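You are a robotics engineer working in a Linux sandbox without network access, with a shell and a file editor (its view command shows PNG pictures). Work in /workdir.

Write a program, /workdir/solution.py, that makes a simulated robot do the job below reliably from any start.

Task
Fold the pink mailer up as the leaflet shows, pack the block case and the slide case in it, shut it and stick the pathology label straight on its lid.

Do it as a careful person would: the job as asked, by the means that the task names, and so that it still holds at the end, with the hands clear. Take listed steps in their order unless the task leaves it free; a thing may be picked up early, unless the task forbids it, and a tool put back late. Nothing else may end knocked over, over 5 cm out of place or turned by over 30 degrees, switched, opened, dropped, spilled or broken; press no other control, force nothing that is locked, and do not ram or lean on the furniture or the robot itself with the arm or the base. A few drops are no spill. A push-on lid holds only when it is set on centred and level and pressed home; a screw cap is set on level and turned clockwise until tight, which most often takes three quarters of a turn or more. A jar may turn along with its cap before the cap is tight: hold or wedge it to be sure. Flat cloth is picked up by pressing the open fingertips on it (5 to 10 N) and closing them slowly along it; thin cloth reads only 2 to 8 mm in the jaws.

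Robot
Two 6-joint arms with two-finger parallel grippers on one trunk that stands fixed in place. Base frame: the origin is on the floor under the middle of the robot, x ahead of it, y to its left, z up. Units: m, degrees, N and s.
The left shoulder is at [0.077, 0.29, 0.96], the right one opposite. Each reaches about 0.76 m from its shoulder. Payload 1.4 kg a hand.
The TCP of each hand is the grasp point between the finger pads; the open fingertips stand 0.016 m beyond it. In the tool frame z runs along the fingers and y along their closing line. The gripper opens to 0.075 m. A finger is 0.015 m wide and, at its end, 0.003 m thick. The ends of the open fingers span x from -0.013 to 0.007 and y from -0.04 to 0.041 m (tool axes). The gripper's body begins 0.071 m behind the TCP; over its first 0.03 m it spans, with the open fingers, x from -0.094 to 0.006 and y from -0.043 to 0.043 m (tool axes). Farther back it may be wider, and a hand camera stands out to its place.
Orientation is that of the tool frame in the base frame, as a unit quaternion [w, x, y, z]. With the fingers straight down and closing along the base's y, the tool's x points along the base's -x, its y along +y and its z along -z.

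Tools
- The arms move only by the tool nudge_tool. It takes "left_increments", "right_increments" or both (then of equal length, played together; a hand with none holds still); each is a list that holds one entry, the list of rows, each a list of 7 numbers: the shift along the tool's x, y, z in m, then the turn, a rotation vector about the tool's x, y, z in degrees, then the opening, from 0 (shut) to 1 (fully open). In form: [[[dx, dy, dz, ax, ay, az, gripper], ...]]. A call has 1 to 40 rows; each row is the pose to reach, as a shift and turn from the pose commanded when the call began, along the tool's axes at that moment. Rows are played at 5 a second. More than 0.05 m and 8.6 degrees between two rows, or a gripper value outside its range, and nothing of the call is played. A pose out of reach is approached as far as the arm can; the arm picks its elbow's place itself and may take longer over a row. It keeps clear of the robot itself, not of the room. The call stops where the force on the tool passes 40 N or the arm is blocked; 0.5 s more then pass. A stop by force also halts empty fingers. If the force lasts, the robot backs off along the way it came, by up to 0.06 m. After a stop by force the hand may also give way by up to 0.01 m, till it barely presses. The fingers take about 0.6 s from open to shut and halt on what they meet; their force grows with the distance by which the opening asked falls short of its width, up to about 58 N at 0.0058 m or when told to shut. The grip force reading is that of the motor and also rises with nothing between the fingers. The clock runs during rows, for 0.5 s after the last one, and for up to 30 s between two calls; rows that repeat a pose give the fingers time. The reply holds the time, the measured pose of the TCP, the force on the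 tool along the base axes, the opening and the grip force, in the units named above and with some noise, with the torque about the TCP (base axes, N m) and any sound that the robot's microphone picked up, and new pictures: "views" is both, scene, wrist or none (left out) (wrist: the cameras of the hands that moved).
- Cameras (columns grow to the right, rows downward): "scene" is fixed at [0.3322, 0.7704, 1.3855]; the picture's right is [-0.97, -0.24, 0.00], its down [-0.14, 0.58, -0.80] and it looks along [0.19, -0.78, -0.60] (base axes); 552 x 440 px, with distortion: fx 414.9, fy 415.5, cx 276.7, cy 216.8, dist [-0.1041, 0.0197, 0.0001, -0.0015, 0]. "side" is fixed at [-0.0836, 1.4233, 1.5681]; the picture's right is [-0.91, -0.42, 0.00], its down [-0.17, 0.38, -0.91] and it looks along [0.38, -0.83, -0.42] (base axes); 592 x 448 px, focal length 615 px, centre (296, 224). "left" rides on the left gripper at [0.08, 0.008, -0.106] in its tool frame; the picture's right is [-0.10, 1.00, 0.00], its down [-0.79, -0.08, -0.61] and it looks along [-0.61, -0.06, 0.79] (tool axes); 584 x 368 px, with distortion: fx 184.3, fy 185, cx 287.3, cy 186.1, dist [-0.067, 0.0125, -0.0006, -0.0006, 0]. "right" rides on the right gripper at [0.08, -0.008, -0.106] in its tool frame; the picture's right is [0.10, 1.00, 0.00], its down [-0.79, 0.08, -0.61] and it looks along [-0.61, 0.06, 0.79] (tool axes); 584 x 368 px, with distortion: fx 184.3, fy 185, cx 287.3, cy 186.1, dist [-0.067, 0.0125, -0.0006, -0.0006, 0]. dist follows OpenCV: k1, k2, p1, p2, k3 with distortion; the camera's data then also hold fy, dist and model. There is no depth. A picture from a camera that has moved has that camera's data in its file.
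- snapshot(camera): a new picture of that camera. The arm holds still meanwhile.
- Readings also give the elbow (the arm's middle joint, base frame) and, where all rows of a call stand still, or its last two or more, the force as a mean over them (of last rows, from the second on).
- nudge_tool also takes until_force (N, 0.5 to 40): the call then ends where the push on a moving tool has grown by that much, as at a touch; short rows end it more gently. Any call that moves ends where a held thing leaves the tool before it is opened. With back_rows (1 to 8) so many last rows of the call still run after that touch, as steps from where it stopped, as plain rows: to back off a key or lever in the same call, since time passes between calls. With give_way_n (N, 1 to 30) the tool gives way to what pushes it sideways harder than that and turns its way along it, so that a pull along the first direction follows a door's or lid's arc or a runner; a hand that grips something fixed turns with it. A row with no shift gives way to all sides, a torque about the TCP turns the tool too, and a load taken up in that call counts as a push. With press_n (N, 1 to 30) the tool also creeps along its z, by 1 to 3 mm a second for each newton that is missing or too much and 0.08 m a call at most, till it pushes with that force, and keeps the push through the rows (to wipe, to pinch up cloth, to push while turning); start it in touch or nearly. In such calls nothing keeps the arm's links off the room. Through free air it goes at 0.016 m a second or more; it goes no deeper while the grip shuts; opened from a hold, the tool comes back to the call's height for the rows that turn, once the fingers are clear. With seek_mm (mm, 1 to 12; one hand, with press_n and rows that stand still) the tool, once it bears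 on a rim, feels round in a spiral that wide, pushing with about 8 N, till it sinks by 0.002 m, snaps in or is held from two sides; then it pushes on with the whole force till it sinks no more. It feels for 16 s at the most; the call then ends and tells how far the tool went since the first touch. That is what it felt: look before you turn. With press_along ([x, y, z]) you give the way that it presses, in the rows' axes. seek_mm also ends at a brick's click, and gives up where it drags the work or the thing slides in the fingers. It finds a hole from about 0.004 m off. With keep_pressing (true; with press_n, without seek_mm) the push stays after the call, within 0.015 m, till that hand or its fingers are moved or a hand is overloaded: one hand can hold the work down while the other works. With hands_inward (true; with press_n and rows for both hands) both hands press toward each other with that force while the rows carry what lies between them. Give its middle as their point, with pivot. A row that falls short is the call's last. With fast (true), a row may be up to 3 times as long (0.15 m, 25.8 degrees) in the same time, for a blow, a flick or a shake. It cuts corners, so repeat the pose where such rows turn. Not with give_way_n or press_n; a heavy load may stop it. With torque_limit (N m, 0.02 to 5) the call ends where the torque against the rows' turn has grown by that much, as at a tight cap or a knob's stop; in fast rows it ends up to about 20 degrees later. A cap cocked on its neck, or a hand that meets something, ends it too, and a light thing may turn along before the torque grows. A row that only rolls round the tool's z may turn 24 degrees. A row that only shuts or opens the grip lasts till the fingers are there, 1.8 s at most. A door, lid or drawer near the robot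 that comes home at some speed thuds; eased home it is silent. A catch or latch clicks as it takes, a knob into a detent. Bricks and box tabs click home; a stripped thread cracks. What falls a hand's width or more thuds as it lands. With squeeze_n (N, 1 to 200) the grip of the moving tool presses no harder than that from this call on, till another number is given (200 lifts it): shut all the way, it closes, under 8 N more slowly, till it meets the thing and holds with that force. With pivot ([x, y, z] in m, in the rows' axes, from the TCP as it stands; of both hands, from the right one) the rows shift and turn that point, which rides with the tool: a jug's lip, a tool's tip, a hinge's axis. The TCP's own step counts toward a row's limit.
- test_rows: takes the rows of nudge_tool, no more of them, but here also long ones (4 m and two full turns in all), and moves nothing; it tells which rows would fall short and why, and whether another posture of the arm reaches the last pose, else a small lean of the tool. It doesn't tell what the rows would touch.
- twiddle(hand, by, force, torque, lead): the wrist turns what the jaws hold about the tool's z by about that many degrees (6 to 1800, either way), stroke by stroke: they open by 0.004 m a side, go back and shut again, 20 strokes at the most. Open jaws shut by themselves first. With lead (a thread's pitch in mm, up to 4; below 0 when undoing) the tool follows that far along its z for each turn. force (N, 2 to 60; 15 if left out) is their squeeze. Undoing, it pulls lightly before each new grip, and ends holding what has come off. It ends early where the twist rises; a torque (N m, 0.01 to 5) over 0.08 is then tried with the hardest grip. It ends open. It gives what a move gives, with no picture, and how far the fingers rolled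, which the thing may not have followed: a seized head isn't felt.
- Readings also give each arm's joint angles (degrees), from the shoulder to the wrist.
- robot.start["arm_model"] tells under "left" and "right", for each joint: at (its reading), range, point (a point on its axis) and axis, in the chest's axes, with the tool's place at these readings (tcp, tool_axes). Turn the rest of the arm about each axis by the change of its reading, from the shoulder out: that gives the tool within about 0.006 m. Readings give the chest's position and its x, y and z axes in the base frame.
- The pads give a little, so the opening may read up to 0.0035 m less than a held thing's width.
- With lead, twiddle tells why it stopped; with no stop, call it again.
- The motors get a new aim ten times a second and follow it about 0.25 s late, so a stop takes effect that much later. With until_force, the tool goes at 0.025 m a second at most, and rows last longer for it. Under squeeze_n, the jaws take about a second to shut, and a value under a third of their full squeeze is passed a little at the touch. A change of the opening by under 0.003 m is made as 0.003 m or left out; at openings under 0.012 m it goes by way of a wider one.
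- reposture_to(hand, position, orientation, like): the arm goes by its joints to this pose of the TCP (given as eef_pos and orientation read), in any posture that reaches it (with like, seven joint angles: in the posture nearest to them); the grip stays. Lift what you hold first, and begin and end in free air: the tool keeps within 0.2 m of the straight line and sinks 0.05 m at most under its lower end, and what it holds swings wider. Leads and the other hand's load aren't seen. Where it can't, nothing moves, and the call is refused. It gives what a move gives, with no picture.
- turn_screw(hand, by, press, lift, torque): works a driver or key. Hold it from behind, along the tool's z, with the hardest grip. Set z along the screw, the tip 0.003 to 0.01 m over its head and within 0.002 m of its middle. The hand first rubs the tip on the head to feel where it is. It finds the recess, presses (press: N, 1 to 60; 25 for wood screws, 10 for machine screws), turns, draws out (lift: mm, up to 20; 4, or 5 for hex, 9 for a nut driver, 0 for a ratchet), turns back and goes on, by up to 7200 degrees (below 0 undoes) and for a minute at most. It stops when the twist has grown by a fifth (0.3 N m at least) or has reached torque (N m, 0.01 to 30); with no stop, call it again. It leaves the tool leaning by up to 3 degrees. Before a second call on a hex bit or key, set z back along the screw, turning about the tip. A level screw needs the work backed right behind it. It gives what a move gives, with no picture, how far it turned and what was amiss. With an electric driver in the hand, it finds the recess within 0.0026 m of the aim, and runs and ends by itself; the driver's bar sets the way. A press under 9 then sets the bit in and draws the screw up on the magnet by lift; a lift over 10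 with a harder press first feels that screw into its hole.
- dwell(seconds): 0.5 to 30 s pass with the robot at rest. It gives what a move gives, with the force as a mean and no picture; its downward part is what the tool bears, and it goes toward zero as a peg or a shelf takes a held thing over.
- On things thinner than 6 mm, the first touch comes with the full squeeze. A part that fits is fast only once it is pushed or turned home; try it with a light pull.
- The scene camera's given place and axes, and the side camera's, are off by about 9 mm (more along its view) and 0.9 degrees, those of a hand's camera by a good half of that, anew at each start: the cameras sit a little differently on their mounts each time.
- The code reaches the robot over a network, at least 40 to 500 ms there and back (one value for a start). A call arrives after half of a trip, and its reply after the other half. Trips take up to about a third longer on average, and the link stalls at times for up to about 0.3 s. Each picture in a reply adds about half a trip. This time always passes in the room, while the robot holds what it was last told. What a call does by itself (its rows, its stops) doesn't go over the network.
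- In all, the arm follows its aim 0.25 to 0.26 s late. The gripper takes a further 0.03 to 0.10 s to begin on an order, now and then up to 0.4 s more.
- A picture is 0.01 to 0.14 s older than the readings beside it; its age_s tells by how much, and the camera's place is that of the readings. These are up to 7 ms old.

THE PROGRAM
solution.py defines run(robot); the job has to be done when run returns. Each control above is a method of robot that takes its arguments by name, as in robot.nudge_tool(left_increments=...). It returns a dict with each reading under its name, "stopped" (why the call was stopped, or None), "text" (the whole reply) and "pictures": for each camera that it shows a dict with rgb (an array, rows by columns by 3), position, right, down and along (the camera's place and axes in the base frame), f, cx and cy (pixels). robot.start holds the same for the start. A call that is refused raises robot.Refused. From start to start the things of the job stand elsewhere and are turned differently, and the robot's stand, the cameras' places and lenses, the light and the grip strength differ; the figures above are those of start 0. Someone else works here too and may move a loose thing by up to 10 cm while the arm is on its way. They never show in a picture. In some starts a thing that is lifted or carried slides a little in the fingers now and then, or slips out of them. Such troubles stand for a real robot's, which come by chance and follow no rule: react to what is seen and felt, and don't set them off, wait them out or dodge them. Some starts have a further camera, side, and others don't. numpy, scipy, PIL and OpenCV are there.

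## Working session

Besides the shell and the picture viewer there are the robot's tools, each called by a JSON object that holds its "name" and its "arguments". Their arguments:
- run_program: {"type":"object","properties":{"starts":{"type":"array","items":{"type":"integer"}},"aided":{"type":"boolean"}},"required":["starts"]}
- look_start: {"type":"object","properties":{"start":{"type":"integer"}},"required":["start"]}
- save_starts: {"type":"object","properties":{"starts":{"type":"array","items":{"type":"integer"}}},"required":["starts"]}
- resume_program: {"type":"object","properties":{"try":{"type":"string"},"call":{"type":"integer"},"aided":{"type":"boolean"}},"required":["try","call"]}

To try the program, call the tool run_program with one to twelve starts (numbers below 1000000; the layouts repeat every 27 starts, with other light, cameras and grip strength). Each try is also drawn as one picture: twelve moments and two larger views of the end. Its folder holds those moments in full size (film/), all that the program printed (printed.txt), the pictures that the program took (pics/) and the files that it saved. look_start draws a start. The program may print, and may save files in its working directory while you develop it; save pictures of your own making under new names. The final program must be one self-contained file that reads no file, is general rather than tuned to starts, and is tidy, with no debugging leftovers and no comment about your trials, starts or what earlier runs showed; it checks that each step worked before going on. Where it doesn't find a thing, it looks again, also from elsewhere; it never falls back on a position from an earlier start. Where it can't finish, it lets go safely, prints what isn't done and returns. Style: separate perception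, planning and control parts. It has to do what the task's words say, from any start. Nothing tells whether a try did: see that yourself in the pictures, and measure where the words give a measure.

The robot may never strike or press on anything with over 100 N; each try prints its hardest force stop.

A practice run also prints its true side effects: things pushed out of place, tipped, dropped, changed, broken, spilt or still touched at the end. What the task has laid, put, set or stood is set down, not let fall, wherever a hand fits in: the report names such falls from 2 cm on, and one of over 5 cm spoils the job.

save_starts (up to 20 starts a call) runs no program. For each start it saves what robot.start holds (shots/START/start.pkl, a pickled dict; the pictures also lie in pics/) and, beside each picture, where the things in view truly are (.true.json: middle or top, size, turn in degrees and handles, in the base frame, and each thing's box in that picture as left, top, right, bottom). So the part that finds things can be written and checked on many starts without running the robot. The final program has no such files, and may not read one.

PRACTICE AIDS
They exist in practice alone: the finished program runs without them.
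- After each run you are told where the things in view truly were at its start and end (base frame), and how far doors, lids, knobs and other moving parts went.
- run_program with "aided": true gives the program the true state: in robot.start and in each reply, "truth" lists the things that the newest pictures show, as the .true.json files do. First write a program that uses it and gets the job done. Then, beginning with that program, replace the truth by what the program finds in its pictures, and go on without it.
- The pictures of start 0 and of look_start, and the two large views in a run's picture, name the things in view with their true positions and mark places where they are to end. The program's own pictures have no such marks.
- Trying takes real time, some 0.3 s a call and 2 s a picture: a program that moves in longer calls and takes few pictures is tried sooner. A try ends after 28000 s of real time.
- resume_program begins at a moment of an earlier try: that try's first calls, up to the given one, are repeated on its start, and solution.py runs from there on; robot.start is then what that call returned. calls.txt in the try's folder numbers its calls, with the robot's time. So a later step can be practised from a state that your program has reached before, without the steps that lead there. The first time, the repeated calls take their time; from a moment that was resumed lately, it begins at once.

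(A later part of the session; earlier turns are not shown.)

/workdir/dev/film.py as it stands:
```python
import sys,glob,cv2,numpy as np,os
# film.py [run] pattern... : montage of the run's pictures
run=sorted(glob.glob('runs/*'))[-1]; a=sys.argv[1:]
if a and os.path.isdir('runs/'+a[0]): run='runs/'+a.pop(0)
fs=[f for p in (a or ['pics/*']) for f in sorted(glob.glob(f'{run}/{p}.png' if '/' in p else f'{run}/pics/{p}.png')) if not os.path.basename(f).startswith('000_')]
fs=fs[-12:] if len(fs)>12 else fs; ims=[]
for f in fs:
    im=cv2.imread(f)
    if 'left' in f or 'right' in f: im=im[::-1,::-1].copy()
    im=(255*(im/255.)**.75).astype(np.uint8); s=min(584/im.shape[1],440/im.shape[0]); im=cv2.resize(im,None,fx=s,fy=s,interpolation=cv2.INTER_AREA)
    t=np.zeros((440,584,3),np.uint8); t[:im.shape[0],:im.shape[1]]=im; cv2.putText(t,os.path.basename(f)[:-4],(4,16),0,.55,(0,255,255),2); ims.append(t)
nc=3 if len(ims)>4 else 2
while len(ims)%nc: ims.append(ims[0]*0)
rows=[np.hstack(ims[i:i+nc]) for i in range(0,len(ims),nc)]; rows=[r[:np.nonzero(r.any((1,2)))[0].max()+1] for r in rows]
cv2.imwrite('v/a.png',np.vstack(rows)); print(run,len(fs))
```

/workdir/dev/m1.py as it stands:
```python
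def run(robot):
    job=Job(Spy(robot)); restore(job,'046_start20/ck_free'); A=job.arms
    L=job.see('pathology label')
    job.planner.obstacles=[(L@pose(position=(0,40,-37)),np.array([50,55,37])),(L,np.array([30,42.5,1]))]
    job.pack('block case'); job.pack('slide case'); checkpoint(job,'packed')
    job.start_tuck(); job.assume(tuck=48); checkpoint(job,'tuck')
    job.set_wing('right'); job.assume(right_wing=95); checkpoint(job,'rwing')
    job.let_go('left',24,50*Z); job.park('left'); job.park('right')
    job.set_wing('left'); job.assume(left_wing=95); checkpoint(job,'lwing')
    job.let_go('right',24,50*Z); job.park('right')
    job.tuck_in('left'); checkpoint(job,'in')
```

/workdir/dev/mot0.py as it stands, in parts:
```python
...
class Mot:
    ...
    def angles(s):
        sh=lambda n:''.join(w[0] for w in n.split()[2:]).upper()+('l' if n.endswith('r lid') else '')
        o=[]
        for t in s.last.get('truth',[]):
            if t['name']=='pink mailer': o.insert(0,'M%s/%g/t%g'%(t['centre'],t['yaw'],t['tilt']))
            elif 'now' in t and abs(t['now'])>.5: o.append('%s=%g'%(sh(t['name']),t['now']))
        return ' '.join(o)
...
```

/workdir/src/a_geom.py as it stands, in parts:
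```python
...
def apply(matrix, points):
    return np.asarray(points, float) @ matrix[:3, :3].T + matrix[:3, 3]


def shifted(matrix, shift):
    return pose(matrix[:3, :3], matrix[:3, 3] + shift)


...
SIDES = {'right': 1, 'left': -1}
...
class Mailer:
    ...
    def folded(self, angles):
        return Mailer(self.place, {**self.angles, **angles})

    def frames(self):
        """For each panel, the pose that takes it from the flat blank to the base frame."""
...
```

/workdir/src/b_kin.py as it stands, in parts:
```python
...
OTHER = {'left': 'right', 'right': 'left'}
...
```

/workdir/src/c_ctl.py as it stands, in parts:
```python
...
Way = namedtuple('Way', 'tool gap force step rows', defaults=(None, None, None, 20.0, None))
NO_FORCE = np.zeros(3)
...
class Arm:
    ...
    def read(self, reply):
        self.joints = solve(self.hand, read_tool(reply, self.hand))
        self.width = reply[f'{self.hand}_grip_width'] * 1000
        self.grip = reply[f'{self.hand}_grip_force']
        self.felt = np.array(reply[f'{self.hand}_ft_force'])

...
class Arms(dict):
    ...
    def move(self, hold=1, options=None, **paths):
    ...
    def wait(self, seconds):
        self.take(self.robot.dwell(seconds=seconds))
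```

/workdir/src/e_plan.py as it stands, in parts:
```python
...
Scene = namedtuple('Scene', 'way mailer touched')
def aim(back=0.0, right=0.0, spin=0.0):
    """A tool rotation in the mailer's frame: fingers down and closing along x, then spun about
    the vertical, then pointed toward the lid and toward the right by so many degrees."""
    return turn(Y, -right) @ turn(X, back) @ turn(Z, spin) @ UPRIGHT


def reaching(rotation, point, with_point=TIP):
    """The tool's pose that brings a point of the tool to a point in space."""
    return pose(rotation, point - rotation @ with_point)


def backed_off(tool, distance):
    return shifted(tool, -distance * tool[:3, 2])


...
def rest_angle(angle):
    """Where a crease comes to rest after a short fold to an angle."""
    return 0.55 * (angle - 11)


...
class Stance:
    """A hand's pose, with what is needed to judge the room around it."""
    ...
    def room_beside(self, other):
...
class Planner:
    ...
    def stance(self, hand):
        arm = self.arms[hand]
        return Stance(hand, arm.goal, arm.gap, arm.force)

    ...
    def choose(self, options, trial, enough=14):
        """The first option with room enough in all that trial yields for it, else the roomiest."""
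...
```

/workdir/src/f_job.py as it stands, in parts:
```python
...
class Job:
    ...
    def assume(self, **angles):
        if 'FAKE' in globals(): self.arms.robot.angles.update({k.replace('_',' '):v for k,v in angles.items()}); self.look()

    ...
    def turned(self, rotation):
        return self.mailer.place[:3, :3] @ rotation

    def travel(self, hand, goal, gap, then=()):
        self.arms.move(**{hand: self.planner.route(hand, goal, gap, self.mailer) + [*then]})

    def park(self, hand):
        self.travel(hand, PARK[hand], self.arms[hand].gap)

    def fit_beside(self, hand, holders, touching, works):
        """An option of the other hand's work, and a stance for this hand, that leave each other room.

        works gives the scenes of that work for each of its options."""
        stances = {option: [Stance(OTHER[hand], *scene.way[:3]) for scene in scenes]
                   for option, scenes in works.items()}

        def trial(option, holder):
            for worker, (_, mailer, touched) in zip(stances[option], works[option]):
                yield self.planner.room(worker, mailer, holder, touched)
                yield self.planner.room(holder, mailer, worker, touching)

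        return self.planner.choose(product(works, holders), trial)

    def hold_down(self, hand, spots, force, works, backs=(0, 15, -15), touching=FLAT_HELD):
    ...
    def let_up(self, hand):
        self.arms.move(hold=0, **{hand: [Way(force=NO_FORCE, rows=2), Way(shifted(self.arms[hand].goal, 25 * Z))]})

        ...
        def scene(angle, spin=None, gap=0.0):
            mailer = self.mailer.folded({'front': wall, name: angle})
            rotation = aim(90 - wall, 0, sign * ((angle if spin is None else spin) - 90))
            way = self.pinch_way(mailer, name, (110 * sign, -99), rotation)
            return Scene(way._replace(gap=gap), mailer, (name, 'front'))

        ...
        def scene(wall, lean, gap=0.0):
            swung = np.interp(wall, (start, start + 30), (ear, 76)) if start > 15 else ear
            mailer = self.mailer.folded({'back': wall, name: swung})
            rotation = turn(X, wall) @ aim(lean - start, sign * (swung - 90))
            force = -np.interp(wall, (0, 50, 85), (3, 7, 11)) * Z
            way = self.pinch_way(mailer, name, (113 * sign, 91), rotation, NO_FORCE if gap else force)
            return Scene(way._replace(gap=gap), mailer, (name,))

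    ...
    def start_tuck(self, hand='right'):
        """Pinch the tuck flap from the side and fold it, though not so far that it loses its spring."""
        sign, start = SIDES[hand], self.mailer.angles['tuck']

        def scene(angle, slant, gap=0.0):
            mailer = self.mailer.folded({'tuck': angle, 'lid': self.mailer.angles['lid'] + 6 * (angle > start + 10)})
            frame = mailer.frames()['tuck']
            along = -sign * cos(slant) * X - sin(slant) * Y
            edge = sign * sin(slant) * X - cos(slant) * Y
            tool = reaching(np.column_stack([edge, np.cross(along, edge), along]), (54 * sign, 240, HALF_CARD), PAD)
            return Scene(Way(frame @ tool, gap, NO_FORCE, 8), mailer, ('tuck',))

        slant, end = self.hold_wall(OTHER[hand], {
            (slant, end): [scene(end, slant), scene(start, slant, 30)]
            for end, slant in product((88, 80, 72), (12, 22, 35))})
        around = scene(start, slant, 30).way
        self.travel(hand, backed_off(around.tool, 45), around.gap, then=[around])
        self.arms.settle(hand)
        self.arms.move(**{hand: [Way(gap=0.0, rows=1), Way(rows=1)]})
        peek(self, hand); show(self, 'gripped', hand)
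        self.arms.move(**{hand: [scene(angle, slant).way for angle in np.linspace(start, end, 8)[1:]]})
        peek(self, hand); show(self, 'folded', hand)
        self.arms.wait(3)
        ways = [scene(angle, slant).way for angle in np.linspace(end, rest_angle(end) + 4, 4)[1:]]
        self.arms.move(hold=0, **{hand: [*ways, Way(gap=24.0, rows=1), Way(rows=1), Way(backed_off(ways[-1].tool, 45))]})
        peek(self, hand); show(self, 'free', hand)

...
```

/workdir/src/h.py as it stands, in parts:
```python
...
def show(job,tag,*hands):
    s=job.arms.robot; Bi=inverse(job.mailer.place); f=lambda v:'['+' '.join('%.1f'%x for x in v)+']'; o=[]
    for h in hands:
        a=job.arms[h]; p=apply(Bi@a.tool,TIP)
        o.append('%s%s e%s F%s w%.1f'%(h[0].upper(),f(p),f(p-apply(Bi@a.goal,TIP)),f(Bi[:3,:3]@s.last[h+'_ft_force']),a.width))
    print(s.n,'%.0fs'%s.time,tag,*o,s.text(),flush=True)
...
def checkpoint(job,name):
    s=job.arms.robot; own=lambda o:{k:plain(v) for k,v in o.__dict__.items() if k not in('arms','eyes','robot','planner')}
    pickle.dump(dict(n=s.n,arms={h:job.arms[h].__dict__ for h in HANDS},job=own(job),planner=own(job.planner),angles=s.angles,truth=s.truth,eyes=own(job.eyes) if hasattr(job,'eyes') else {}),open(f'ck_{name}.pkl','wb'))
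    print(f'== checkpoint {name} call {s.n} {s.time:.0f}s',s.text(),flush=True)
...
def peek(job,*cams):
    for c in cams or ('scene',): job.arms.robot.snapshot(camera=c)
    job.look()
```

```bash
cd /workdir && python3 - <<'E'
p='/workdir/src/f_job.py'; s=open(p).read()
s=s.replace("""            mailer = self.mailer.folded({'tuck': angle, 'lid': self.mailer.angles['lid'] + 6 * (angle > start + 10)})
""","""            strain = np.clip((angle - rest) / (end - rest), 0, 1)
            mailer = self.mailer.folded({'tuck': angle, 'lid': self.mailer.angles['lid'] - 9 * strain})
""").replace("def scene(angle, slant, gap=0.0):\n            strain","def scene(angle, slant, end, rest=start, gap=0.0):\n            strain")
s=s.replace("return Scene(Way(frame @ tool, gap, NO_FORCE, 8), mailer, ('tuck',))","return Scene(Way(frame @ tool, gap, self.turned(3.3 * strain * Y), 8), mailer, ('tuck',))")
s=s.replace("""[scene(end, slant), scene(start, slant, 30)]
            for end, slant in product((88, 80, 72), (12, 22, 35))})
        around = scene(start, slant, 30).way""","""[scene(end, slant, end), scene(start, slant, end, gap=30)]
            for end, slant in product((88, 80, 72), (12, 22))})
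        around = scene(start, slant, end, gap=30).way""")
s=s.replace("[scene(angle, slant).way for angle in np.linspace(start, end, 8)[1:]]","[scene(angle, slant, end).way for angle in np.linspace(start, end, 8)[1:]]")
s=s.replace("""        ways = [scene(angle, slant).way for angle in np.linspace(end, rest_angle(end) + 4, 4)[1:]]
""","""        rest = rest_angle(end) + 4
        ways = [scene(angle, slant, end, rest).way for angle in np.linspace(end, rest, 4)[1:]]
""")
s=s.replace("""        return self.planner.choose(product(works, holders), trial)
""","""        option, holder = self.planner.choose(product(works, holders), trial)
        worker = self.planner.stance(OTHER[hand])
        above = Stance(hand, shifted(holder.tool, 40 * Z))
        if not worker.force.any() and min(holder.room_beside(worker), above.room_beside(worker)) < 20:
            self.park(OTHER[hand])
        return option, holder
""")
open(p,'w').write(s)
E
./mk dev/m1.py && timeout 200 python3 dev/fake.py 20 2>&1| cut -c1-130 | tail -n +15
```

```text
== checkpoint packed call 190 45s M(408 65 1|-92 t0) F=89 B=89 RFE=90 RBE=89? RO=90 RT=84 RI=95 LFE=90 LBE=90 LO=90 LT=79 LI=100
   choose 20 [(12, 88)] (0, array([ 21., 140.,  20., 126.,  32.,  42., 122.,  97.,  50.]))
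193 57s holding L[-39.8 -52.3 47.2] e[0.0 0.0 0.0] F[-1.1 -0.3 0.4] w2.0 M(408 65 1|-92 t0) F=89 B=89 RFE=90 RBE=89? RO=90 RT=84 R
196 65s gripped R[47.5 54.5 187.1] e[-0.0 0.0 0.0] F[0.4 0.4 0.0] w2.0 M(408 65 1|-92 t0) F=89 B=89 RFE=90 RBE=89? RO=90 RT=84 RI=
198 69s folded R[47.5 47.1 167.3] e[0.0 -0.0 -0.0] F[0.4 0.4 0.0] w2.0 M(408 65 1|-92 t0) F=89 B=89 RFE=90 RBE=89? RO=90 RT=84 RI=
201 75s free R[91.5 31.0 186.7] e[0.0 -0.0 0.0] F[0.4 0.4 0.0] w24.0 M(408 65 1|-92 t0) F=89 B=89 RFE=90 RBE=89? RO=90 RT=84 RI=95
== checkpoint tuck call 201 75s M(408 65 1|-92 t0) F=89 B=89 Tk=48? RFE=90 RBE=89? RO=90 RT=84 RI=95 LFE=90 LBE=90 LO=90 LT=79 LI=
   choose 11 [] (1, array([157., 124.,  11.,  94.,  20.,  35., 254., 274.,  26.]))
   bend 43: 43 load 1.1203 84s  R[105.5 31.8 112.5] e[0.0 -0.0 0.0] F[0.4 0.4 0.0] w2.0 M(408 65 1|-92 t0) F=89 B=89 Tk=48? RFE=90
   bend 71: 71 load 1.1204 86s  R[90.5 20.5 110.9] e[0.0 -0.0 0.0] F[0.4 0.4 0.0] w2.0 M(408 65 1|-92 t0) F=89 B=89 Tk=48? RFE=90 
   bend 99: 99 load 1.1205 87s  R[71.7 18.2 110.9] e[0.0 -0.0 -0.0] F[0.4 0.4 0.0] w2.0 M(408 65 1|-92 t0) F=89 B=89 Tk=48? RFE=90
   bend 127: 127 load 1.1206 89s  R[51.8 22.2 110.8] e[-0.0 0.0 0.0] F[0.4 0.4 0.0] w2.0 M(408 65 1|-92 t0) F=89 B=89 Tk=48? RFE=9
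   bend 155: 155 load 1.1207 90s  R[34.5 30.8 110.6] e[0.0 0.0 0.0] F[0.4 0.4 0.0] w2.0 M(408 65 1|-92 t0) F=89 B=89 Tk=48? RFE=90
   bend 165: 165 load 1.1208 91s  R[32.0 37.0 110.5] e[0.0 0.0 0.0] F[0.4 0.4 0.0] w2.0 M(408 65 1|-92 t0) F=89 B=89 Tk=48? RFE=90
209 91s folded L[-39.8 -52.3 47.2] e[0.0 0.0 0.0] F[-1.1 -0.3 0.4] w2.0 R[32.0 37.0 110.5] e[0.0 0.0 0.0] F[0.4 0.4 0.0] w2.0 M(40
212 98s released R[112.6 -1.7 122.9] e[0.0 -0.0 -0.0] F[0.4 0.4 0.0] w2.0 M(408 65 1|-92 t0) F=89 B=89 Tk=48? RFE=90 RBE=89? RO=90
== checkpoint rwing call 212 98s M(408 65 1|-92 t0) F=89 B=89 Tk=48? RFE=90 RBE=89? RO=90 RT=84 RI=95 RW=95? LFE=90 LBE=90 LO=90 L
   choose 7 [] (1, array([168., 102.,  20.,  66.,   7.,   9., 236., 212.,  50.]))
217 119s holding R[48.4 -52.3 47.8] e[-0.0 0.0 0.0] F[0.4 0.4 0.0] w2.0 M(408 65 1|-92 t0) F=89 B=89 Tk=48? RFE=90 RBE=89? RO=90 R
   bend 43: 43 load 1.1219 125s  L[-106.4 30.7 109.9] e[-0.0 0.0 0.0] F[-1.1 -0.3 0.4] w2.0 M(408 65 1|-92 t0) F=89 B=89 Tk=48? RF
   bend 71: 71 load 1.1220 127s  L[-91.1 19.0 108.6] e[0.0 -0.0 0.0] F[-1.1 -0.3 0.4] w2.0 M(408 65 1|-92 t0) F=89 B=89 Tk=48? RFE
   bend 99: 99 load 1.1221 128s  L[-71.7 16.8 108.6] e[-0.0 -0.0 0.0] F[-1.1 -0.3 0.4] w2.0 M(408 65 1|-92 t0) F=89 B=89 Tk=48? RF
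   bend 127: 127 load 1.1222 130s  L[-51.2 21.0 108.5] e[0.0 -0.0 0.0] F[-1.1 -0.3 0.4] w2.0 M(408 65 1|-92 t0) F=89 B=89 Tk=48? R
   bend 155: 155 load 1.1223 131s  L[-33.7 30.2 108.2] e[0.0 -0.0 0.0] F[-1.1 -0.3 0.4] w2.0 M(408 65 1|-92 t0) F=89 B=89 Tk=48? R
   bend 165: 165 load 1.1224 133s  L[-31.2 36.4 108.1] e[0.0 0.0 0.0] F[-1.1 -0.3 0.4] w2.0 M(408 65 1|-92 t0) F=89 B=89 Tk=48? RF
225 133s folded L[-31.2 36.4 108.1] e[0.0 0.0 0.0] F[-1.1 -0.3 0.4] w2.0 R[48.4 -52.3 47.8] e[-0.0 0.0 0.0] F[0.4 0.4 0.0] w2.0 M(
228 140s released L[-111.2 -1.5 126.1] e[0.0 -0.0 0.0] F[-1.1 -0.3 0.4] w2.0 M(408 65 1|-92 t0) F=89 B=89 Tk=48? RFE=90 RBE=89? RO
== checkpoint lwing call 228 140s M(408 65 1|-92 t0) F=89 B=89 Tk=48? RFE=90 RBE=89? RO=90 RT=84 RI=95 RW=95? LFE=90 LBE=90 LO=90 
   choose 20 [0] (0, array([107.,  25.,  20.,  86.,  40.,  43., 265., 254.,  26.]))
235 166s tuck (12.1, 88) L[14.0 -0.2 159.9] e[-0.0 0.0 -0.0] F[-1.1 -0.3 0.4] w2.0 R[80.0 -25.0 66.0] e[0.0 -0.0 0.0] F[0.4 0.4 0.
237 169s tuck (44, 114) L[16.9 -33.4 103.8] e[-0.0 -0.0 0.0] F[-1.1 -0.3 0.4] w2.0 R[80.0 -25.0 66.0] e[0.0 -0.0 0.0] F[0.4 0.4 0.
239 170s tuck (54, 118) L[16.9 -36.9 88.2] e[-0.0 -0.0 -0.0] F[-1.1 -0.3 0.4] w2.0 R[80.0 -25.0 66.0] e[0.0 -0.0 0.0] F[0.4 0.4 0.
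241 172s tuck (61, 118) L[16.9 -39.3 77.5] e[0.0 -0.0 0.0] F[-1.1 -0.3 0.4] w2.0 R[80.0 -25.0 66.0] e[0.0 -0.0 0.0] F[0.4 0.4 0.0]
243 173s tuck (67, 116) L[16.9 -41.6 68.1] e[-0.0 0.0 0.0] F[-1.1 -0.3 0.4] w2.0 R[80.0 -25.0 66.0] e[0.0 -0.0 0.0] F[0.4 0.4 0.0]
== checkpoint in call 243 173s M(408 65 1|-92 t0) F=89 B=89 Tk=48? RFE=90 RBE=89? RO=90 RT=84 RI=95 RW=95? LFE=90 LBE=90 LO=90 LT=
```

```bash
cd /workdir && cat >> src/f_job.py <<'E'

    def press_lid(self, hand):
        sign, start = SIDES[hand], self.mailer.angles['lid']
        rotation = self.turned(aim(20, -sign * 15, 90 * sign))

        def way(angle, force):
            frame = self.mailer.folded({'lid': angle}).frames()['lid']
            return Way(reaching(rotation, apply(frame, (-12 * sign, 195, 0))), 0.0, force * frame[:3, 2], 6)

        self.travel(hand, backed_off(way(start, 0).tool, 25), 0.0, then=[way(start, 1)])
        for angle, force in ((start + 10, 4), (84, 5), (90, 5), (91, 10)):
            self.arms.move(**{hand: [way(angle, force)]})
            peek(self, hand); show(self, 'press %.0f' % angle, hand)
        self.arms.wait(8)
        self.let_up(hand)
        peek(self, hand); show(self, 'free', hand)
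E
cat >> dev/m1.py <<'E'
    job.arms.move(left=[Way(backed_off(A['left'].goal,30),force=NO_FORCE)]); job.assume(lid=65,tuck=108); peek(job,'left'); show(job,'off','left')
    job.press_lid('left'); job.let_up('right'); A.wait(10); peek(job,'left'); show(job,'later'); checkpoint(job,'shut')
E
./mk dev/m1.py && timeout 200 python3 dev/fake.py 20 2>&1| cut -c1-130 | tail -n 8
```

```text
245 174s off L[11.1 -63.1 88.1] e[-0.0 -0.0 -0.0] F[-1.1 -0.3 0.4] w2.0 M(408 65 1|-92 t0) F=89 B=89 Lid=65? Tk=108? RFE=90 RBE=89
248 180s press 75 L[12.0 -24.4 88.1] e[0.0 0.0 0.0] F[-1.1 -0.3 0.4] w2.0 M(408 65 1|-92 t0) F=89 B=89 Lid=65? Tk=108? RFE=90 RBE=
250 181s press 84 L[12.0 -27.1 75.8] e[-0.0 -0.0 -0.0] F[-1.1 -0.3 0.4] w2.0 M(408 65 1|-92 t0) F=89 B=89 Lid=65? Tk=108? RFE=90 R
252 183s press 90 L[12.0 -27.9 67.4] e[-0.0 -0.0 0.0] F[-1.1 -0.3 0.4] w2.0 M(408 65 1|-92 t0) F=89 B=89 Lid=65? Tk=108? RFE=90 RB
254 184s press 91 L[12.0 -27.9 66.0] e[0.0 0.0 -0.0] F[-1.1 -0.3 0.4] w2.0 M(408 65 1|-92 t0) F=89 B=89 Lid=65? Tk=108? RFE=90 RBE
257 193s free L[12.0 -27.9 91.0] e[-0.0 -0.0 0.0] F[-1.1 -0.3 0.4] w2.0 M(408 65 1|-92 t0) F=89 B=89 Lid=65? Tk=108? RFE=90 RBE=89
260 205s later M(408 65 1|-92 t0) F=89 B=89 Lid=65? Tk=108? RFE=90 RBE=89? RO=90 RT=84 RI=95 RW=95? LFE=90 LBE=90 LO=90 LT=79 LI=1
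== checkpoint shut call 260 205s M(408 65 1|-92 t0) F=89 B=89 Lid=65? Tk=108? RFE=90 RBE=89? RO=90 RT=84 RI=95 RW=95? LFE=90 LBE=9
```

{"name": "resume_program", "arguments": {"try": "046_start20", "call": 174, "aided": true}}

```text
start 20: the program ran to its end; ended at 672 s after 97 calls; force stops 0; side effects: post box flap is still touched; picture: runs/047_start20/film.png
truly, at the start (base frame, m): pink mailer middle [0.389, 0.033, 0.741], turned -87.0 degrees; block case middle [0.563, -0.236, 0.758], turned -87.0 degrees; pink mailer inside top [0.393, 0.034, 0.743], turned -87.0 degrees; slide case middle [0.491, -0.24, 0.757], turned -87.0 degrees; pathology label middle [0.664, -0.231, 0.823], turned -87.0 degrees; pink mailer front wall middle [0.306, 0.029, 0.741], turned to 0.0 degrees (shut 90.0, open 0.0); pink mailer left front ear middle [0.303, 0.132, 0.741], turned to -0.0 degrees (shut 90.0, open 0.0); pink mailer right front ear middle [0.312, -0.073, 0.741], turned to -0.0 degrees (shut 90.0, open 0.0); pink mailer left outer wall middle [0.384, 0.148, 0.741], turned to -0.0 degrees (shut 90.0, open 0.0); pink mailer right outer wall middle [0.395, -0.081, 0.741], turned to -0.0 degrees (shut 90.0, open 0.0); pink mailer right inner wall middle [0.398, -0.15, 0.741], turned to -0.0 degrees (shut 90.0, open 0.0); pink mailer left wall top middle [0.382, 0.183, 0.741], turned to -0.0 degrees (shut 90.0, open 0.0); pink mailer right wall top middle [0.396, -0.116, 0.741], turned to -0.0 degrees (shut 90.0, open 0.0); pink mailer back wall middle [0.472, 0.037, 0.741], turned to -0.0 degrees (shut 90.0, open 0.0); pink mailer left inner wall middle [0.38, 0.217, 0.741], turned to -0.0 degrees (shut 90.0, open 0.0); pink mailer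 left back ear middle [0.466, 0.14, 0.741], turned to 0.0 degrees (shut 90.0, open 0.0)
truly, at the end (base frame, m): pink mailer middle [0.453, 0.089, 0.741], turned -82.0 degrees; block case middle [0.459, 0.062, 0.753], turned -173.0 degrees; pink mailer inside top [0.457, 0.089, 0.743], turned -82.0 degrees; slide case middle [0.455, 0.109, 0.752], turned -176.0 degrees; pathology label middle [0.664, -0.231, 0.823], turned -87.0 degrees; pink mailer tuck flap middle [0.442, 0.087, 0.902], turned to 61.5 degrees (shut 90.0, open 0.0); pink mailer lid middle [0.487, 0.093, 0.851], turned to 19.8 degrees (shut 90.0, open 0.0); pink mailer right wall top middle [0.464, 0.009, 0.804], turned to 92.1 degrees (shut 90.0, open 0.0); pink mailer right outer wall middle [0.465, 0.006, 0.773], turned to 89.6 degrees (shut 90.0, open 0.0); pink mailer right inner wall middle [0.464, 0.013, 0.774], turned to 87.2 degrees (shut 90.0, open 0.0); pink mailer front wall middle [0.402, 0.082, 0.773], turned to 89.9 degrees (shut 90.0, open 0.0); pink mailer left lid wing middle [0.455, 0.163, 0.843], turned to 86.7 degrees (shut 90.0, open 0.0); pink mailer right lid wing middle [0.492, 0.0, 0.849], turned to 19.8 degrees (shut 90.0, open 0.0); pink mailer left wall top middle [0.442, 0.168, 0.805], turned to 79.3 degrees (shut 90.0, open 0.0); pink mailer back wall middle [0.504, 0.096, 0.773], turned to 90.4 degrees (shut 90.0, open 0.0); pink mailer left front ear middle [0.413, 0.164, 0.772], turned to 89.5 degrees (shut 90.0, open 0.0)
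truly, parts that move: pink mailer front wall turns from 90 (shut) to 0 (open) degrees: 0 at the start, 0 to 91.2 on the way, 89.9 at the end; pink mailer left front ear turns from 90 (shut) to 0 (open) degrees: -0 at the start, -0 to 94.5 on the way, 89.5 at the end; pink mailer right front ear turns from 90 (shut) to 0 (open) degrees: -0 at the start, -0 to 89.8 on the way, 89.5 at the end; pink mailer left outer wall turns from 90 (shut) to 0 (open) degrees: -0 at the start, -0 to 90.4 on the way, 89.7 at the end; pink mailer right outer wall turns from 90 (shut) to 0 (open) degrees: -0 at the start, -0 to 90.3 on the way, 89.6 at the end; pink mailer right inner wall turns from 90 (shut) to 0 (open) degrees: -0 at the start, -0 to 95.7 on the way, 87.2 at the end; pink mailer left wall top turns from 90 (shut) to 0 (open) degrees: -0 at the start, -0 to 89.4 on the way, 79.3 at the end; pink mailer right wall top turns from 90 (shut) to 0 (open) degrees: -0 at the start, -0 to 92.1 on the way, 92.1 at the end
RI=91 RW=21 LFE=90 LBE=90? LO=90? LT=79 LI=100 LW=87
250 625s tuck (54, 118) L[5.3 -38.0 77.4] e[-11.6 2.0 -7.6] F[0.1 -0.4 1.4] w0.0 R[120.9 -67.5 -2.5] e[41.0 -61.1 -68.5] F[0.8 1.0 16.4] w0.0 M(406 92 1|-84 t0) F=90 B=91? Lid=13 Tk=63 RFE=90? RBE=90? RO=90 RT=88 RI=91 RW=21? LFE=90 LBE=90? LO=90 LT=79 LI=100 LW=87
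252 627s tuck (61, 118) L[9.1 -37.7 71.8] e[-7.8 4.4 -2.4] F[-0.2 0.4 1.7] w0.0 R[120.9 -67.5 -2.4] e[41.0 -61.1 -68.4] F[-0.2 -0.1 16.0] w0.0 M(406 92 1|-84 t0) F=90 B=91 Lid=13 Tk=63 RFE=90? RBE=90? RO=90 RT=88 RI=91 RW=21? LFE=90 LBE=90? LO=90? LT=79 LI=100 LW=87
254 629s tuck (67, 116) L[10.4 -36.4 65.7] e[-6.5 7.6 1.0] F[-0.3 0.3 0.6] w0.0 R[120.9 -67.5 -2.4] e[41.0 -61.1 -68.4] F[0.5 1.2 15.9] w0.0 M(406 92 1|-84 t0) F=90 B=91 Lid=13 Tk=63 RFE=90? RBE=90? RO=90 RT=88 RI=91 RW=21? LFE=90 LBE=90? LO=90? LT=79 LI=100 LW=87
== checkpoint in call 254 629s M(406 92 1|-84 t0) F=90 B=91 Lid=13 Tk=63 RFE=90? RBE=90? RO=90 RT=88 RI=91 RW=21? LFE=90 LBE=90? LO=90? LT=79 LI=100 LW=87
256 631s off L[9.7 -66.5 86.2] e[-1.4 -0.9 1.4] F[2.0 0.5 -0.6] w0.0 M(406 92 1|-84 t0) F=90 B=91? Lid=13 Tk=63 RFE=90? RBE=90? RO=90 RT=88 RI=91 RW=21? LFE=90 LBE=90? LO=90 LT=79 LI=100 LW=87
259 639s press 23 L[2.0 -21.0 135.0] e[-0.7 -18.9 -3.4] F[3.1 0.1 4.1] w0.0 M(427 85 1|-80 t0) F=90 B=90 Lid=37 Tk=92 RFE=90? RBE=90? RO=90 RT=89 RI=91 RW=20 LFE=90? LBE=90? LO=90? LT=79 LI=100 LW=88
261 643s press 84 L[-3.1 -59.0 53.2] e[-17.8 -21.2 -20.6] F[0.8 -0.8 1.4] w0.0 M(436 88 1|-82 t0) F=90 B=90? Lid=24 Tk=75 RFE=90? RBE=90? RO=90 RT=92 RI=87 RW=20? LFE=90 LBE=90? LO=90 LT=79 LI=100 LW=87
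263 645s press 90 L[-2.1 -53.4 46.8] e[-13.3 -18.0 -18.6] F[-2.0 -2.0 1.7] w0.0 M(442 88 1|-82 t0) F=90 B=90? Lid=24 Tk=83 RFE=90? RBE=90? RO=90 RT=92 RI=87 RW=20? LFE=90 LBE=90? LO=90 LT=79 LI=100 LW=87
265 646s press 91 L[-4.7 -65.0 32.0] e[-21.3 -31.6 -32.1] F[-2.1 -1.7 1.5] w0.0 M(446 92 1|-84 t0) F=90 B=90? Lid=30 Tk=89 RFE=90? RBE=90? RO=90 RT=92 RI=87 RW=20? LFE=90 LBE=90? LO=90 LT=79 LI=100 LW=87
268 657s free L[15.8 -38.1 92.0] e[4.3 2.4 2.9] F[0.2 -0.1 -1.2] w0.0 M(453 89 1|-82 t0) F=90 B=91? Lid=21 Tk=62 RFE=90? RBE=90? RO=90 RT=92 RI=87 RW=20 LFE=90 LBE=90? LO=90? LT=79 LI=100 LW=87
271 671s later M(453 89 1|-82 t0) F=90 B=90 Lid=20 Tk=62 RFE=90? RBE=90? RO=90 RT=92 RI=87 RW=20 LFE=90 LBE=90? LO=90? LT=79 LI=100? LW=87
== checkpoint shut call 271 671s M(453 89 1|-82 t0) F=90 B=90 Lid=20 Tk=62 RFE=90? RBE=90? RO=90 RT=92 RI=87 RW=20 LFE=90 LBE=90? LO=90? LT=79 LI=100? LW=87
```

```bash
cd /workdir && cat > dev/p.sh <<'E'
#!/bin/bash
# compact print of the last (or given) run; drops angles that stand near their goal
r=${RUN:-$(ls -d runs/* | tail -1)}
sed -E 's/ (F|B|RFE|RBE|RO|LFE|LBE|LO)=(8[5-9]|9[0-5])\??//g; s/ (RT|RI|LT|LI)=(7[89]|[89][0-9]|10[0-2])\??//g; s/array\(//; s/ +/ /g' $r/printed.txt | cut -c1-${W:-200}
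E
chmod +x dev/p.sh; dev/p.sh | head -64
```

```text
 choose 7 [5, 30] (2, [174., 64., 20., 55., 7., 9., 188., 204., 50.]))
176 424s gripped R[304.4 165.5 12.4] e[2.2 -1.1 -2.3] F[-0.5 1.3 0.2] w46.2 M(408 65 1|-92 t0)
24.8
180 436s above R[29.0 -5.9 14.6] e[2.6 -2.9 -2.8] F[0.0 -0.3 0.0] w46.2 M(408 65 1|-92 t0)
[407. 38. 749.] [27. -0.1 9. ]
183 440s packed R[25.1 -13.5 89.4] e[-1.2 1.5 -3.0] F[0.4 -0.2 -0.5] w58.3 M(408 65 1|-92 t0)
[24.9 2.9 3. ] -90.00000000000001
 choose 5 [0, 30] (2, [147., 63., 20., 57., 6., 5., 239., 259., 50.]))
188 454s gripped R[309.2 94.2 14.3] e[0.5 -0.0 -0.4] F[-0.4 -0.1 2.6] w31.2 M(408 65 1|-92 t0)
24.9
191 466s above R[-7.0 -0.4 31.2] e[-2.3 3.2 11.9] F[-0.2 -1.4 3.3] w31.2 M(410 91 1|-82 t0)
[413. 100. 763.] [-8.5 4.2 23. ]
194 471s packed R[-4.7 -12.6 89.3] e[0.0 3.0 -5.1] F[-0.5 0.4 -0.6] w44.2 M(410 91 1|-82 t0)
[-18.4 5.6 3. ] -93.99999999999999
== checkpoint packed call 194 471s M(410 91 1|-82 t0)
 choose 20 [(12, 88)] (1, [138., 112., 20., 94., 20., 35., 275., 291., 50.]))
198 485s holding L[-40.9 -52.0 46.2] e[-1.1 -0.4 -1.0] F[-0.5 0.3 1.8] w2.5 M(410 91 2|-82 t0)
204 497s gripped R[47.0 54.0 186.6] e[-0.6 -0.7 -0.5] F[2.5 0.8 0.1] w2.0 M(409 91 2|-82 t0)
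206 501s folded R[50.4 47.2 166.4] e[2.9 2.3 -0.8] F[-0.1 -1.2 0.9] w2.0 M(409 91 2|-82 t0) Lid=-5 Tk=85
209 509s free R[92.1 48.7 189.8] e[0.8 3.1 1.4] F[-0.7 1.8 -0.2] w24.0 M(410 91 1|-82 t0) Tk=45
== checkpoint tuck call 209 509s M(410 91 1|-82 t0) Tk=45
 choose 13 [] (1, [138., 112., 13., 94., 25., 35., 275., 291., 29.]))
 bend 43: 63 load 0.4211 520s R[99.8 20.6 108.6] e[-5.7 -12.0 -4.4] F[1.2 3.5 -0.8] w0.0 M(409 92 2|-82 t1) Tk=45? RW=47
 bend 91: 79 load 0.8212 522s R[84.7 30.7 113.9] e[7.3 12.0 2.0] F[3.4 1.5 1.0] w0.0 M(409 92 3|-82 t1) Lid=7 Tk=45? RW=49
 bend 107: 97 load 1.2213 523s R[77.7 36.2 117.4] e[11.5 16.1 5.5] F[4.7 -0.3 1.2] w0.0 M(409 92 3|-82 t2) Lid=8 Tk=45? RW=43
 bend 125: 107 load 2.2214 524s R[68.8 44.8 119.4] e[14.6 21.3 7.6] F[6.4 -0.5 2.3] w0.0 M(409 93 3|-81 t1) Lid=7 Tk=45? RW=45
 bend 135: 113 load 2.8215 526s R[62.7 51.0 119.4] e[19.0 28.8 7.9] F[6.9 -0.6 2.0] w0.0 M(409 97 2|-80 t1) Lid=6 Tk=45? RW=49
 bend 141: 156 load 2.3216 527s R[60.9 56.5 122.2] e[21.0 32.7 10.8] F[5.4 -0.9 -0.1] w0.0 M(409 98 2|-80 t1) Lid=2 Tk=45 RW=50
 bend 165: 206 load 0.8217 529s R[50.5 74.4 135.1] e[18.4 36.6 24.2] F[1.7 -1.1 0.5] w0.0 M(408 98 1|-80 t0) Lid=2 Tk=45 RW=48
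218 529s folded L[-40.4 -51.3 46.2] e[-6.1 -1.8 -1.0] F[-0.9 -0.0 3.8] w2.5 R[60.3 73.4 135.1] e[19.6 35.9 24.2] F[1.6 -1.2 0.5] w0.0 M(408 98 1|-80 t0) Lid=2 Tk=45 RW=47
221 537s released R[116.7 8.3 124.1] e[1.4 1.4 0.2] F[0.1 0.5 -1.4] w0.0 M(404 93 1|-83 t0) Lid=2? Tk=45? RW=25
== checkpoint rwing call 221 537s M(404 93 1|-83 t0) Lid=2? Tk=45? RW=25
 choose 14 [] (0, [ 62., 97., 20., 94., 21., 16., 317., 337., 14.]))
229 564s holding R[40.7 -51.7 46.6] e[-0.6 -0.2 -0.3] F[-0.5 0.1 10.3] w2.5 M(404 93 2|-83 t0) Tk=43? RW=25
 bend 43: 63 load 0.4231 571s L[-99.3 13.4 108.0] e[6.1 -12.7 -2.9] F[-2.4 1.3 -0.2] w0.0 M(405 92 2|-85 t0) Tk=43? RW=25? LW=60
 bend 91: 91 load 0.4232 573s L[-77.6 9.1 103.1] e[-0.6 -3.0 -4.3] F[-1.2 1.1 0.3] w0.0 M(405 92 2|-84 t0) Tk=43? RW=25? LW=87
 bend 119: 119 load 0.4233 575s L[-58.9 16.8 106.8] e[0.0 0.7 -0.9] F[-1.7 -1.3 2.0] w0.0 M(405 92 1|-84 t0) Tk=43? RW=25? LW=111
 bend 147: 146 load 0.4234 576s L[-38.9 21.1 106.6] e[-1.7 0.8 -1.8] F[-1.1 -1.9 1.2] w0.0 M(405 92 1|-84 t0) Lid=-2 Tk=43 RW=25? LW=133
 bend 165: 168 load 0.4235 578s L[-35.7 34.6 110.9] e[-3.9 3.2 2.0] F[-1.4 -1.8 0.5] w0.0 M(406 92 1|-84 t0) Lid=-4 Tk=43 RW=25? LW=148
236 578s folded L[-37.5 32.1 110.9] e[-4.0 3.2 2.0] F[-1.4 -1.9 0.5] w0.0 R[40.7 -52.3 46.6] e[-0.3 0.3 -0.3] F[-0.0 -0.1 10.7] w2.5 M(406 92 1|-84 t0) Lid=-4 Tk=43 RW=25? LW=148
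239 586s released L[-113.2 -12.3 119.2] e[0.3 1.1 -0.3] F[0.7 0.6 -1.9] w0.0 M(406 92 1|-85 t0) Lid=-4? Tk=43? RW=25 LW=87
== checkpoint lwing call 239 586s M(406 92 1|-85 t0) Lid=-4? Tk=43? RW=25 LW=87
 choose 1 [0] (1, [140., 67., 20., 54., 37., 1., 203., 175., 13.]))
246 620s tuck (8.2, 88) L[5.7 2.6 153.2] e[-7.8 -4.6 -10.1] F[-0.0 -0.4 5.8] w0.0 R[122.2 -64.4 -2.5] e[42.1 -60.4 -68.5] F[-0.4 1.4 14.8] w0.0 M(405 92 1|-85 t0) Lid=13 Tk=92 RW=25 LW=87
248 623s tuck (44, 114) L[6.4 -35.4 97.6] e[-9.7 3.0 -3.1] F[0.1 -0.2 2.9] w0.0 R[120.9 -67.5 -2.5] e[41.0 -61.1 -68.5] F[0.7 -0.3 16.7] w0.0 M(406 92 1|-84 t0) Lid=33 Tk=116 RW=21 LW=87
250 625s tuck (54, 118) L[5.3 -38.0 77.4] e[-11.6 2.0 -7.6] F[0.1 -0.4 1.4] w0.0 R[120.9 -67.5 -2.5] e[41.0 -61.1 -68.5] F[0.8 1.0 16.4] w0.0 M(406 92 1|-84 t0) Lid=13 Tk=63 RW=21? LW=87
252 627s tuck (61, 118) L[9.1 -37.7 71.8] e[-7.8 4.4 -2.4] F[-0.2 0.4 1.7] w0.0 R[120.9 -67.5 -2.4] e[41.0 -61.1 -68.4] F[-0.2 -0.1 16.0] w0.0 M(406 92 1|-84 t0) Lid=13 Tk=63 RW=21? LW=87
254 629s tuck (67, 116) L[10.4 -36.4 65.7] e[-6.5 7.6 1.0] F[-0.3 0.3 0.6] w0.0 R[120.9 -67.5 -2.4] e[41.0 -61.1 -68.4] F[0.5 1.2 15.9] w0.0 M(406 92 1|-84 t0) Lid=13 Tk=63 RW=21? LW=87
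== checkpoint in call 254 629s M(406 92 1|-84 t0) Lid=13 Tk=63 RW=21? LW=87
256 631s off L[9.7 -66.5 86.2] e[-1.4 -0.9 1.4] F[2.0 0.5 -0.6] w0.0 M(406 92 1|-84 t0) Lid=13 Tk=63 RW=21? LW=87
259 639s press 23 L[2.0 -21.0 135.0] e[-0.7 -18.9 -3.4] F[3.1 0.1 4.1] w0.0 M(427 85 1|-80 t0) Lid=37 Tk=92 RW=20 LW=88
261 643s press 84 L[-3.1 -59.0 53.2] e[-17.8 -21.2 -20.6] F[0.8 -0.8 1.4] w0.0 M(436 88 1|-82 t0) Lid=24 Tk=75 RW=20? LW=87
263 645s press 90 L[-2.1 -53.4 46.8] e[-13.3 -18.0 -18.6] F[-2.0 -2.0 1.7] w0.0 M(442 88 1|-82 t0) Lid=24 Tk=83 RW=20? LW=87
265 646s press 91 L[-4.7 -65.0 32.0] e[-21.3 -31.6 -32.1] F[-2.1 -1.7 1.5] w0.0 M(446 92 1|-84 t0) Lid=30 Tk=89 RW=20? LW=87
268 657s free L[15.8 -38.1 92.0] e[4.3 2.4 2.9] F[0.2 -0.1 -1.2] w0.0 M(453 89 1|-82 t0) Lid=21 Tk=62 RW=20 LW=87
271 671s later M(453 89 1|-82 t0) Lid=20 Tk=62 RW=20 LW=87
== checkpoint shut call 271 671s M(453 89 1|-82 t0) Lid=20 Tk=62 RW=20 LW=87
```

View /workdir/runs/047_start20/film.png

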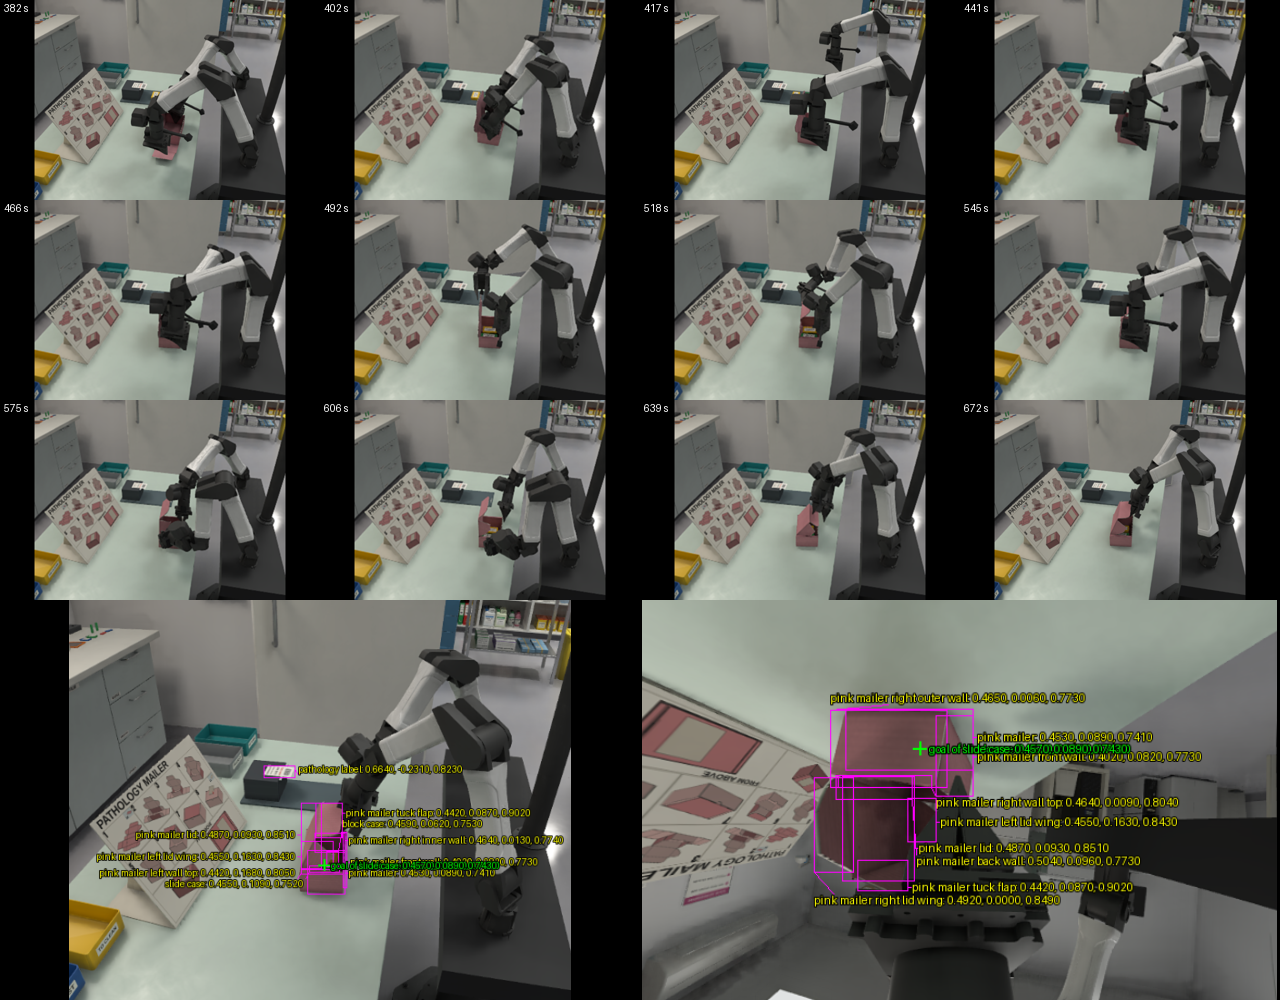

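```bash
cd /workdir && ls runs/047_start20/pics | grep png | tr '\n' ' '; python3 dev/film.py 047_start20 '2[3-9]*'
```

```text
222_scene.png 228_right.png 232_right.png 241_right.png 244_right.png 255_right.png 257_right.png 260_right.png 270_right.png 273_right.png 290_left.png 293_left.png 301_left.png 303_left.png 305_left.png 307_left.png 309_left.png 311_left.png 315_left.png 317_left.png 319_left.png 321_left.png 324_left.png 327_left.png runs/047_start20 10
```

```bash
cd /workdir && python3 dev/film.py 047_start20 241_right 260_right 270_right 273_right 290_left 303_left
```

```text
runs/047_start20 6
```

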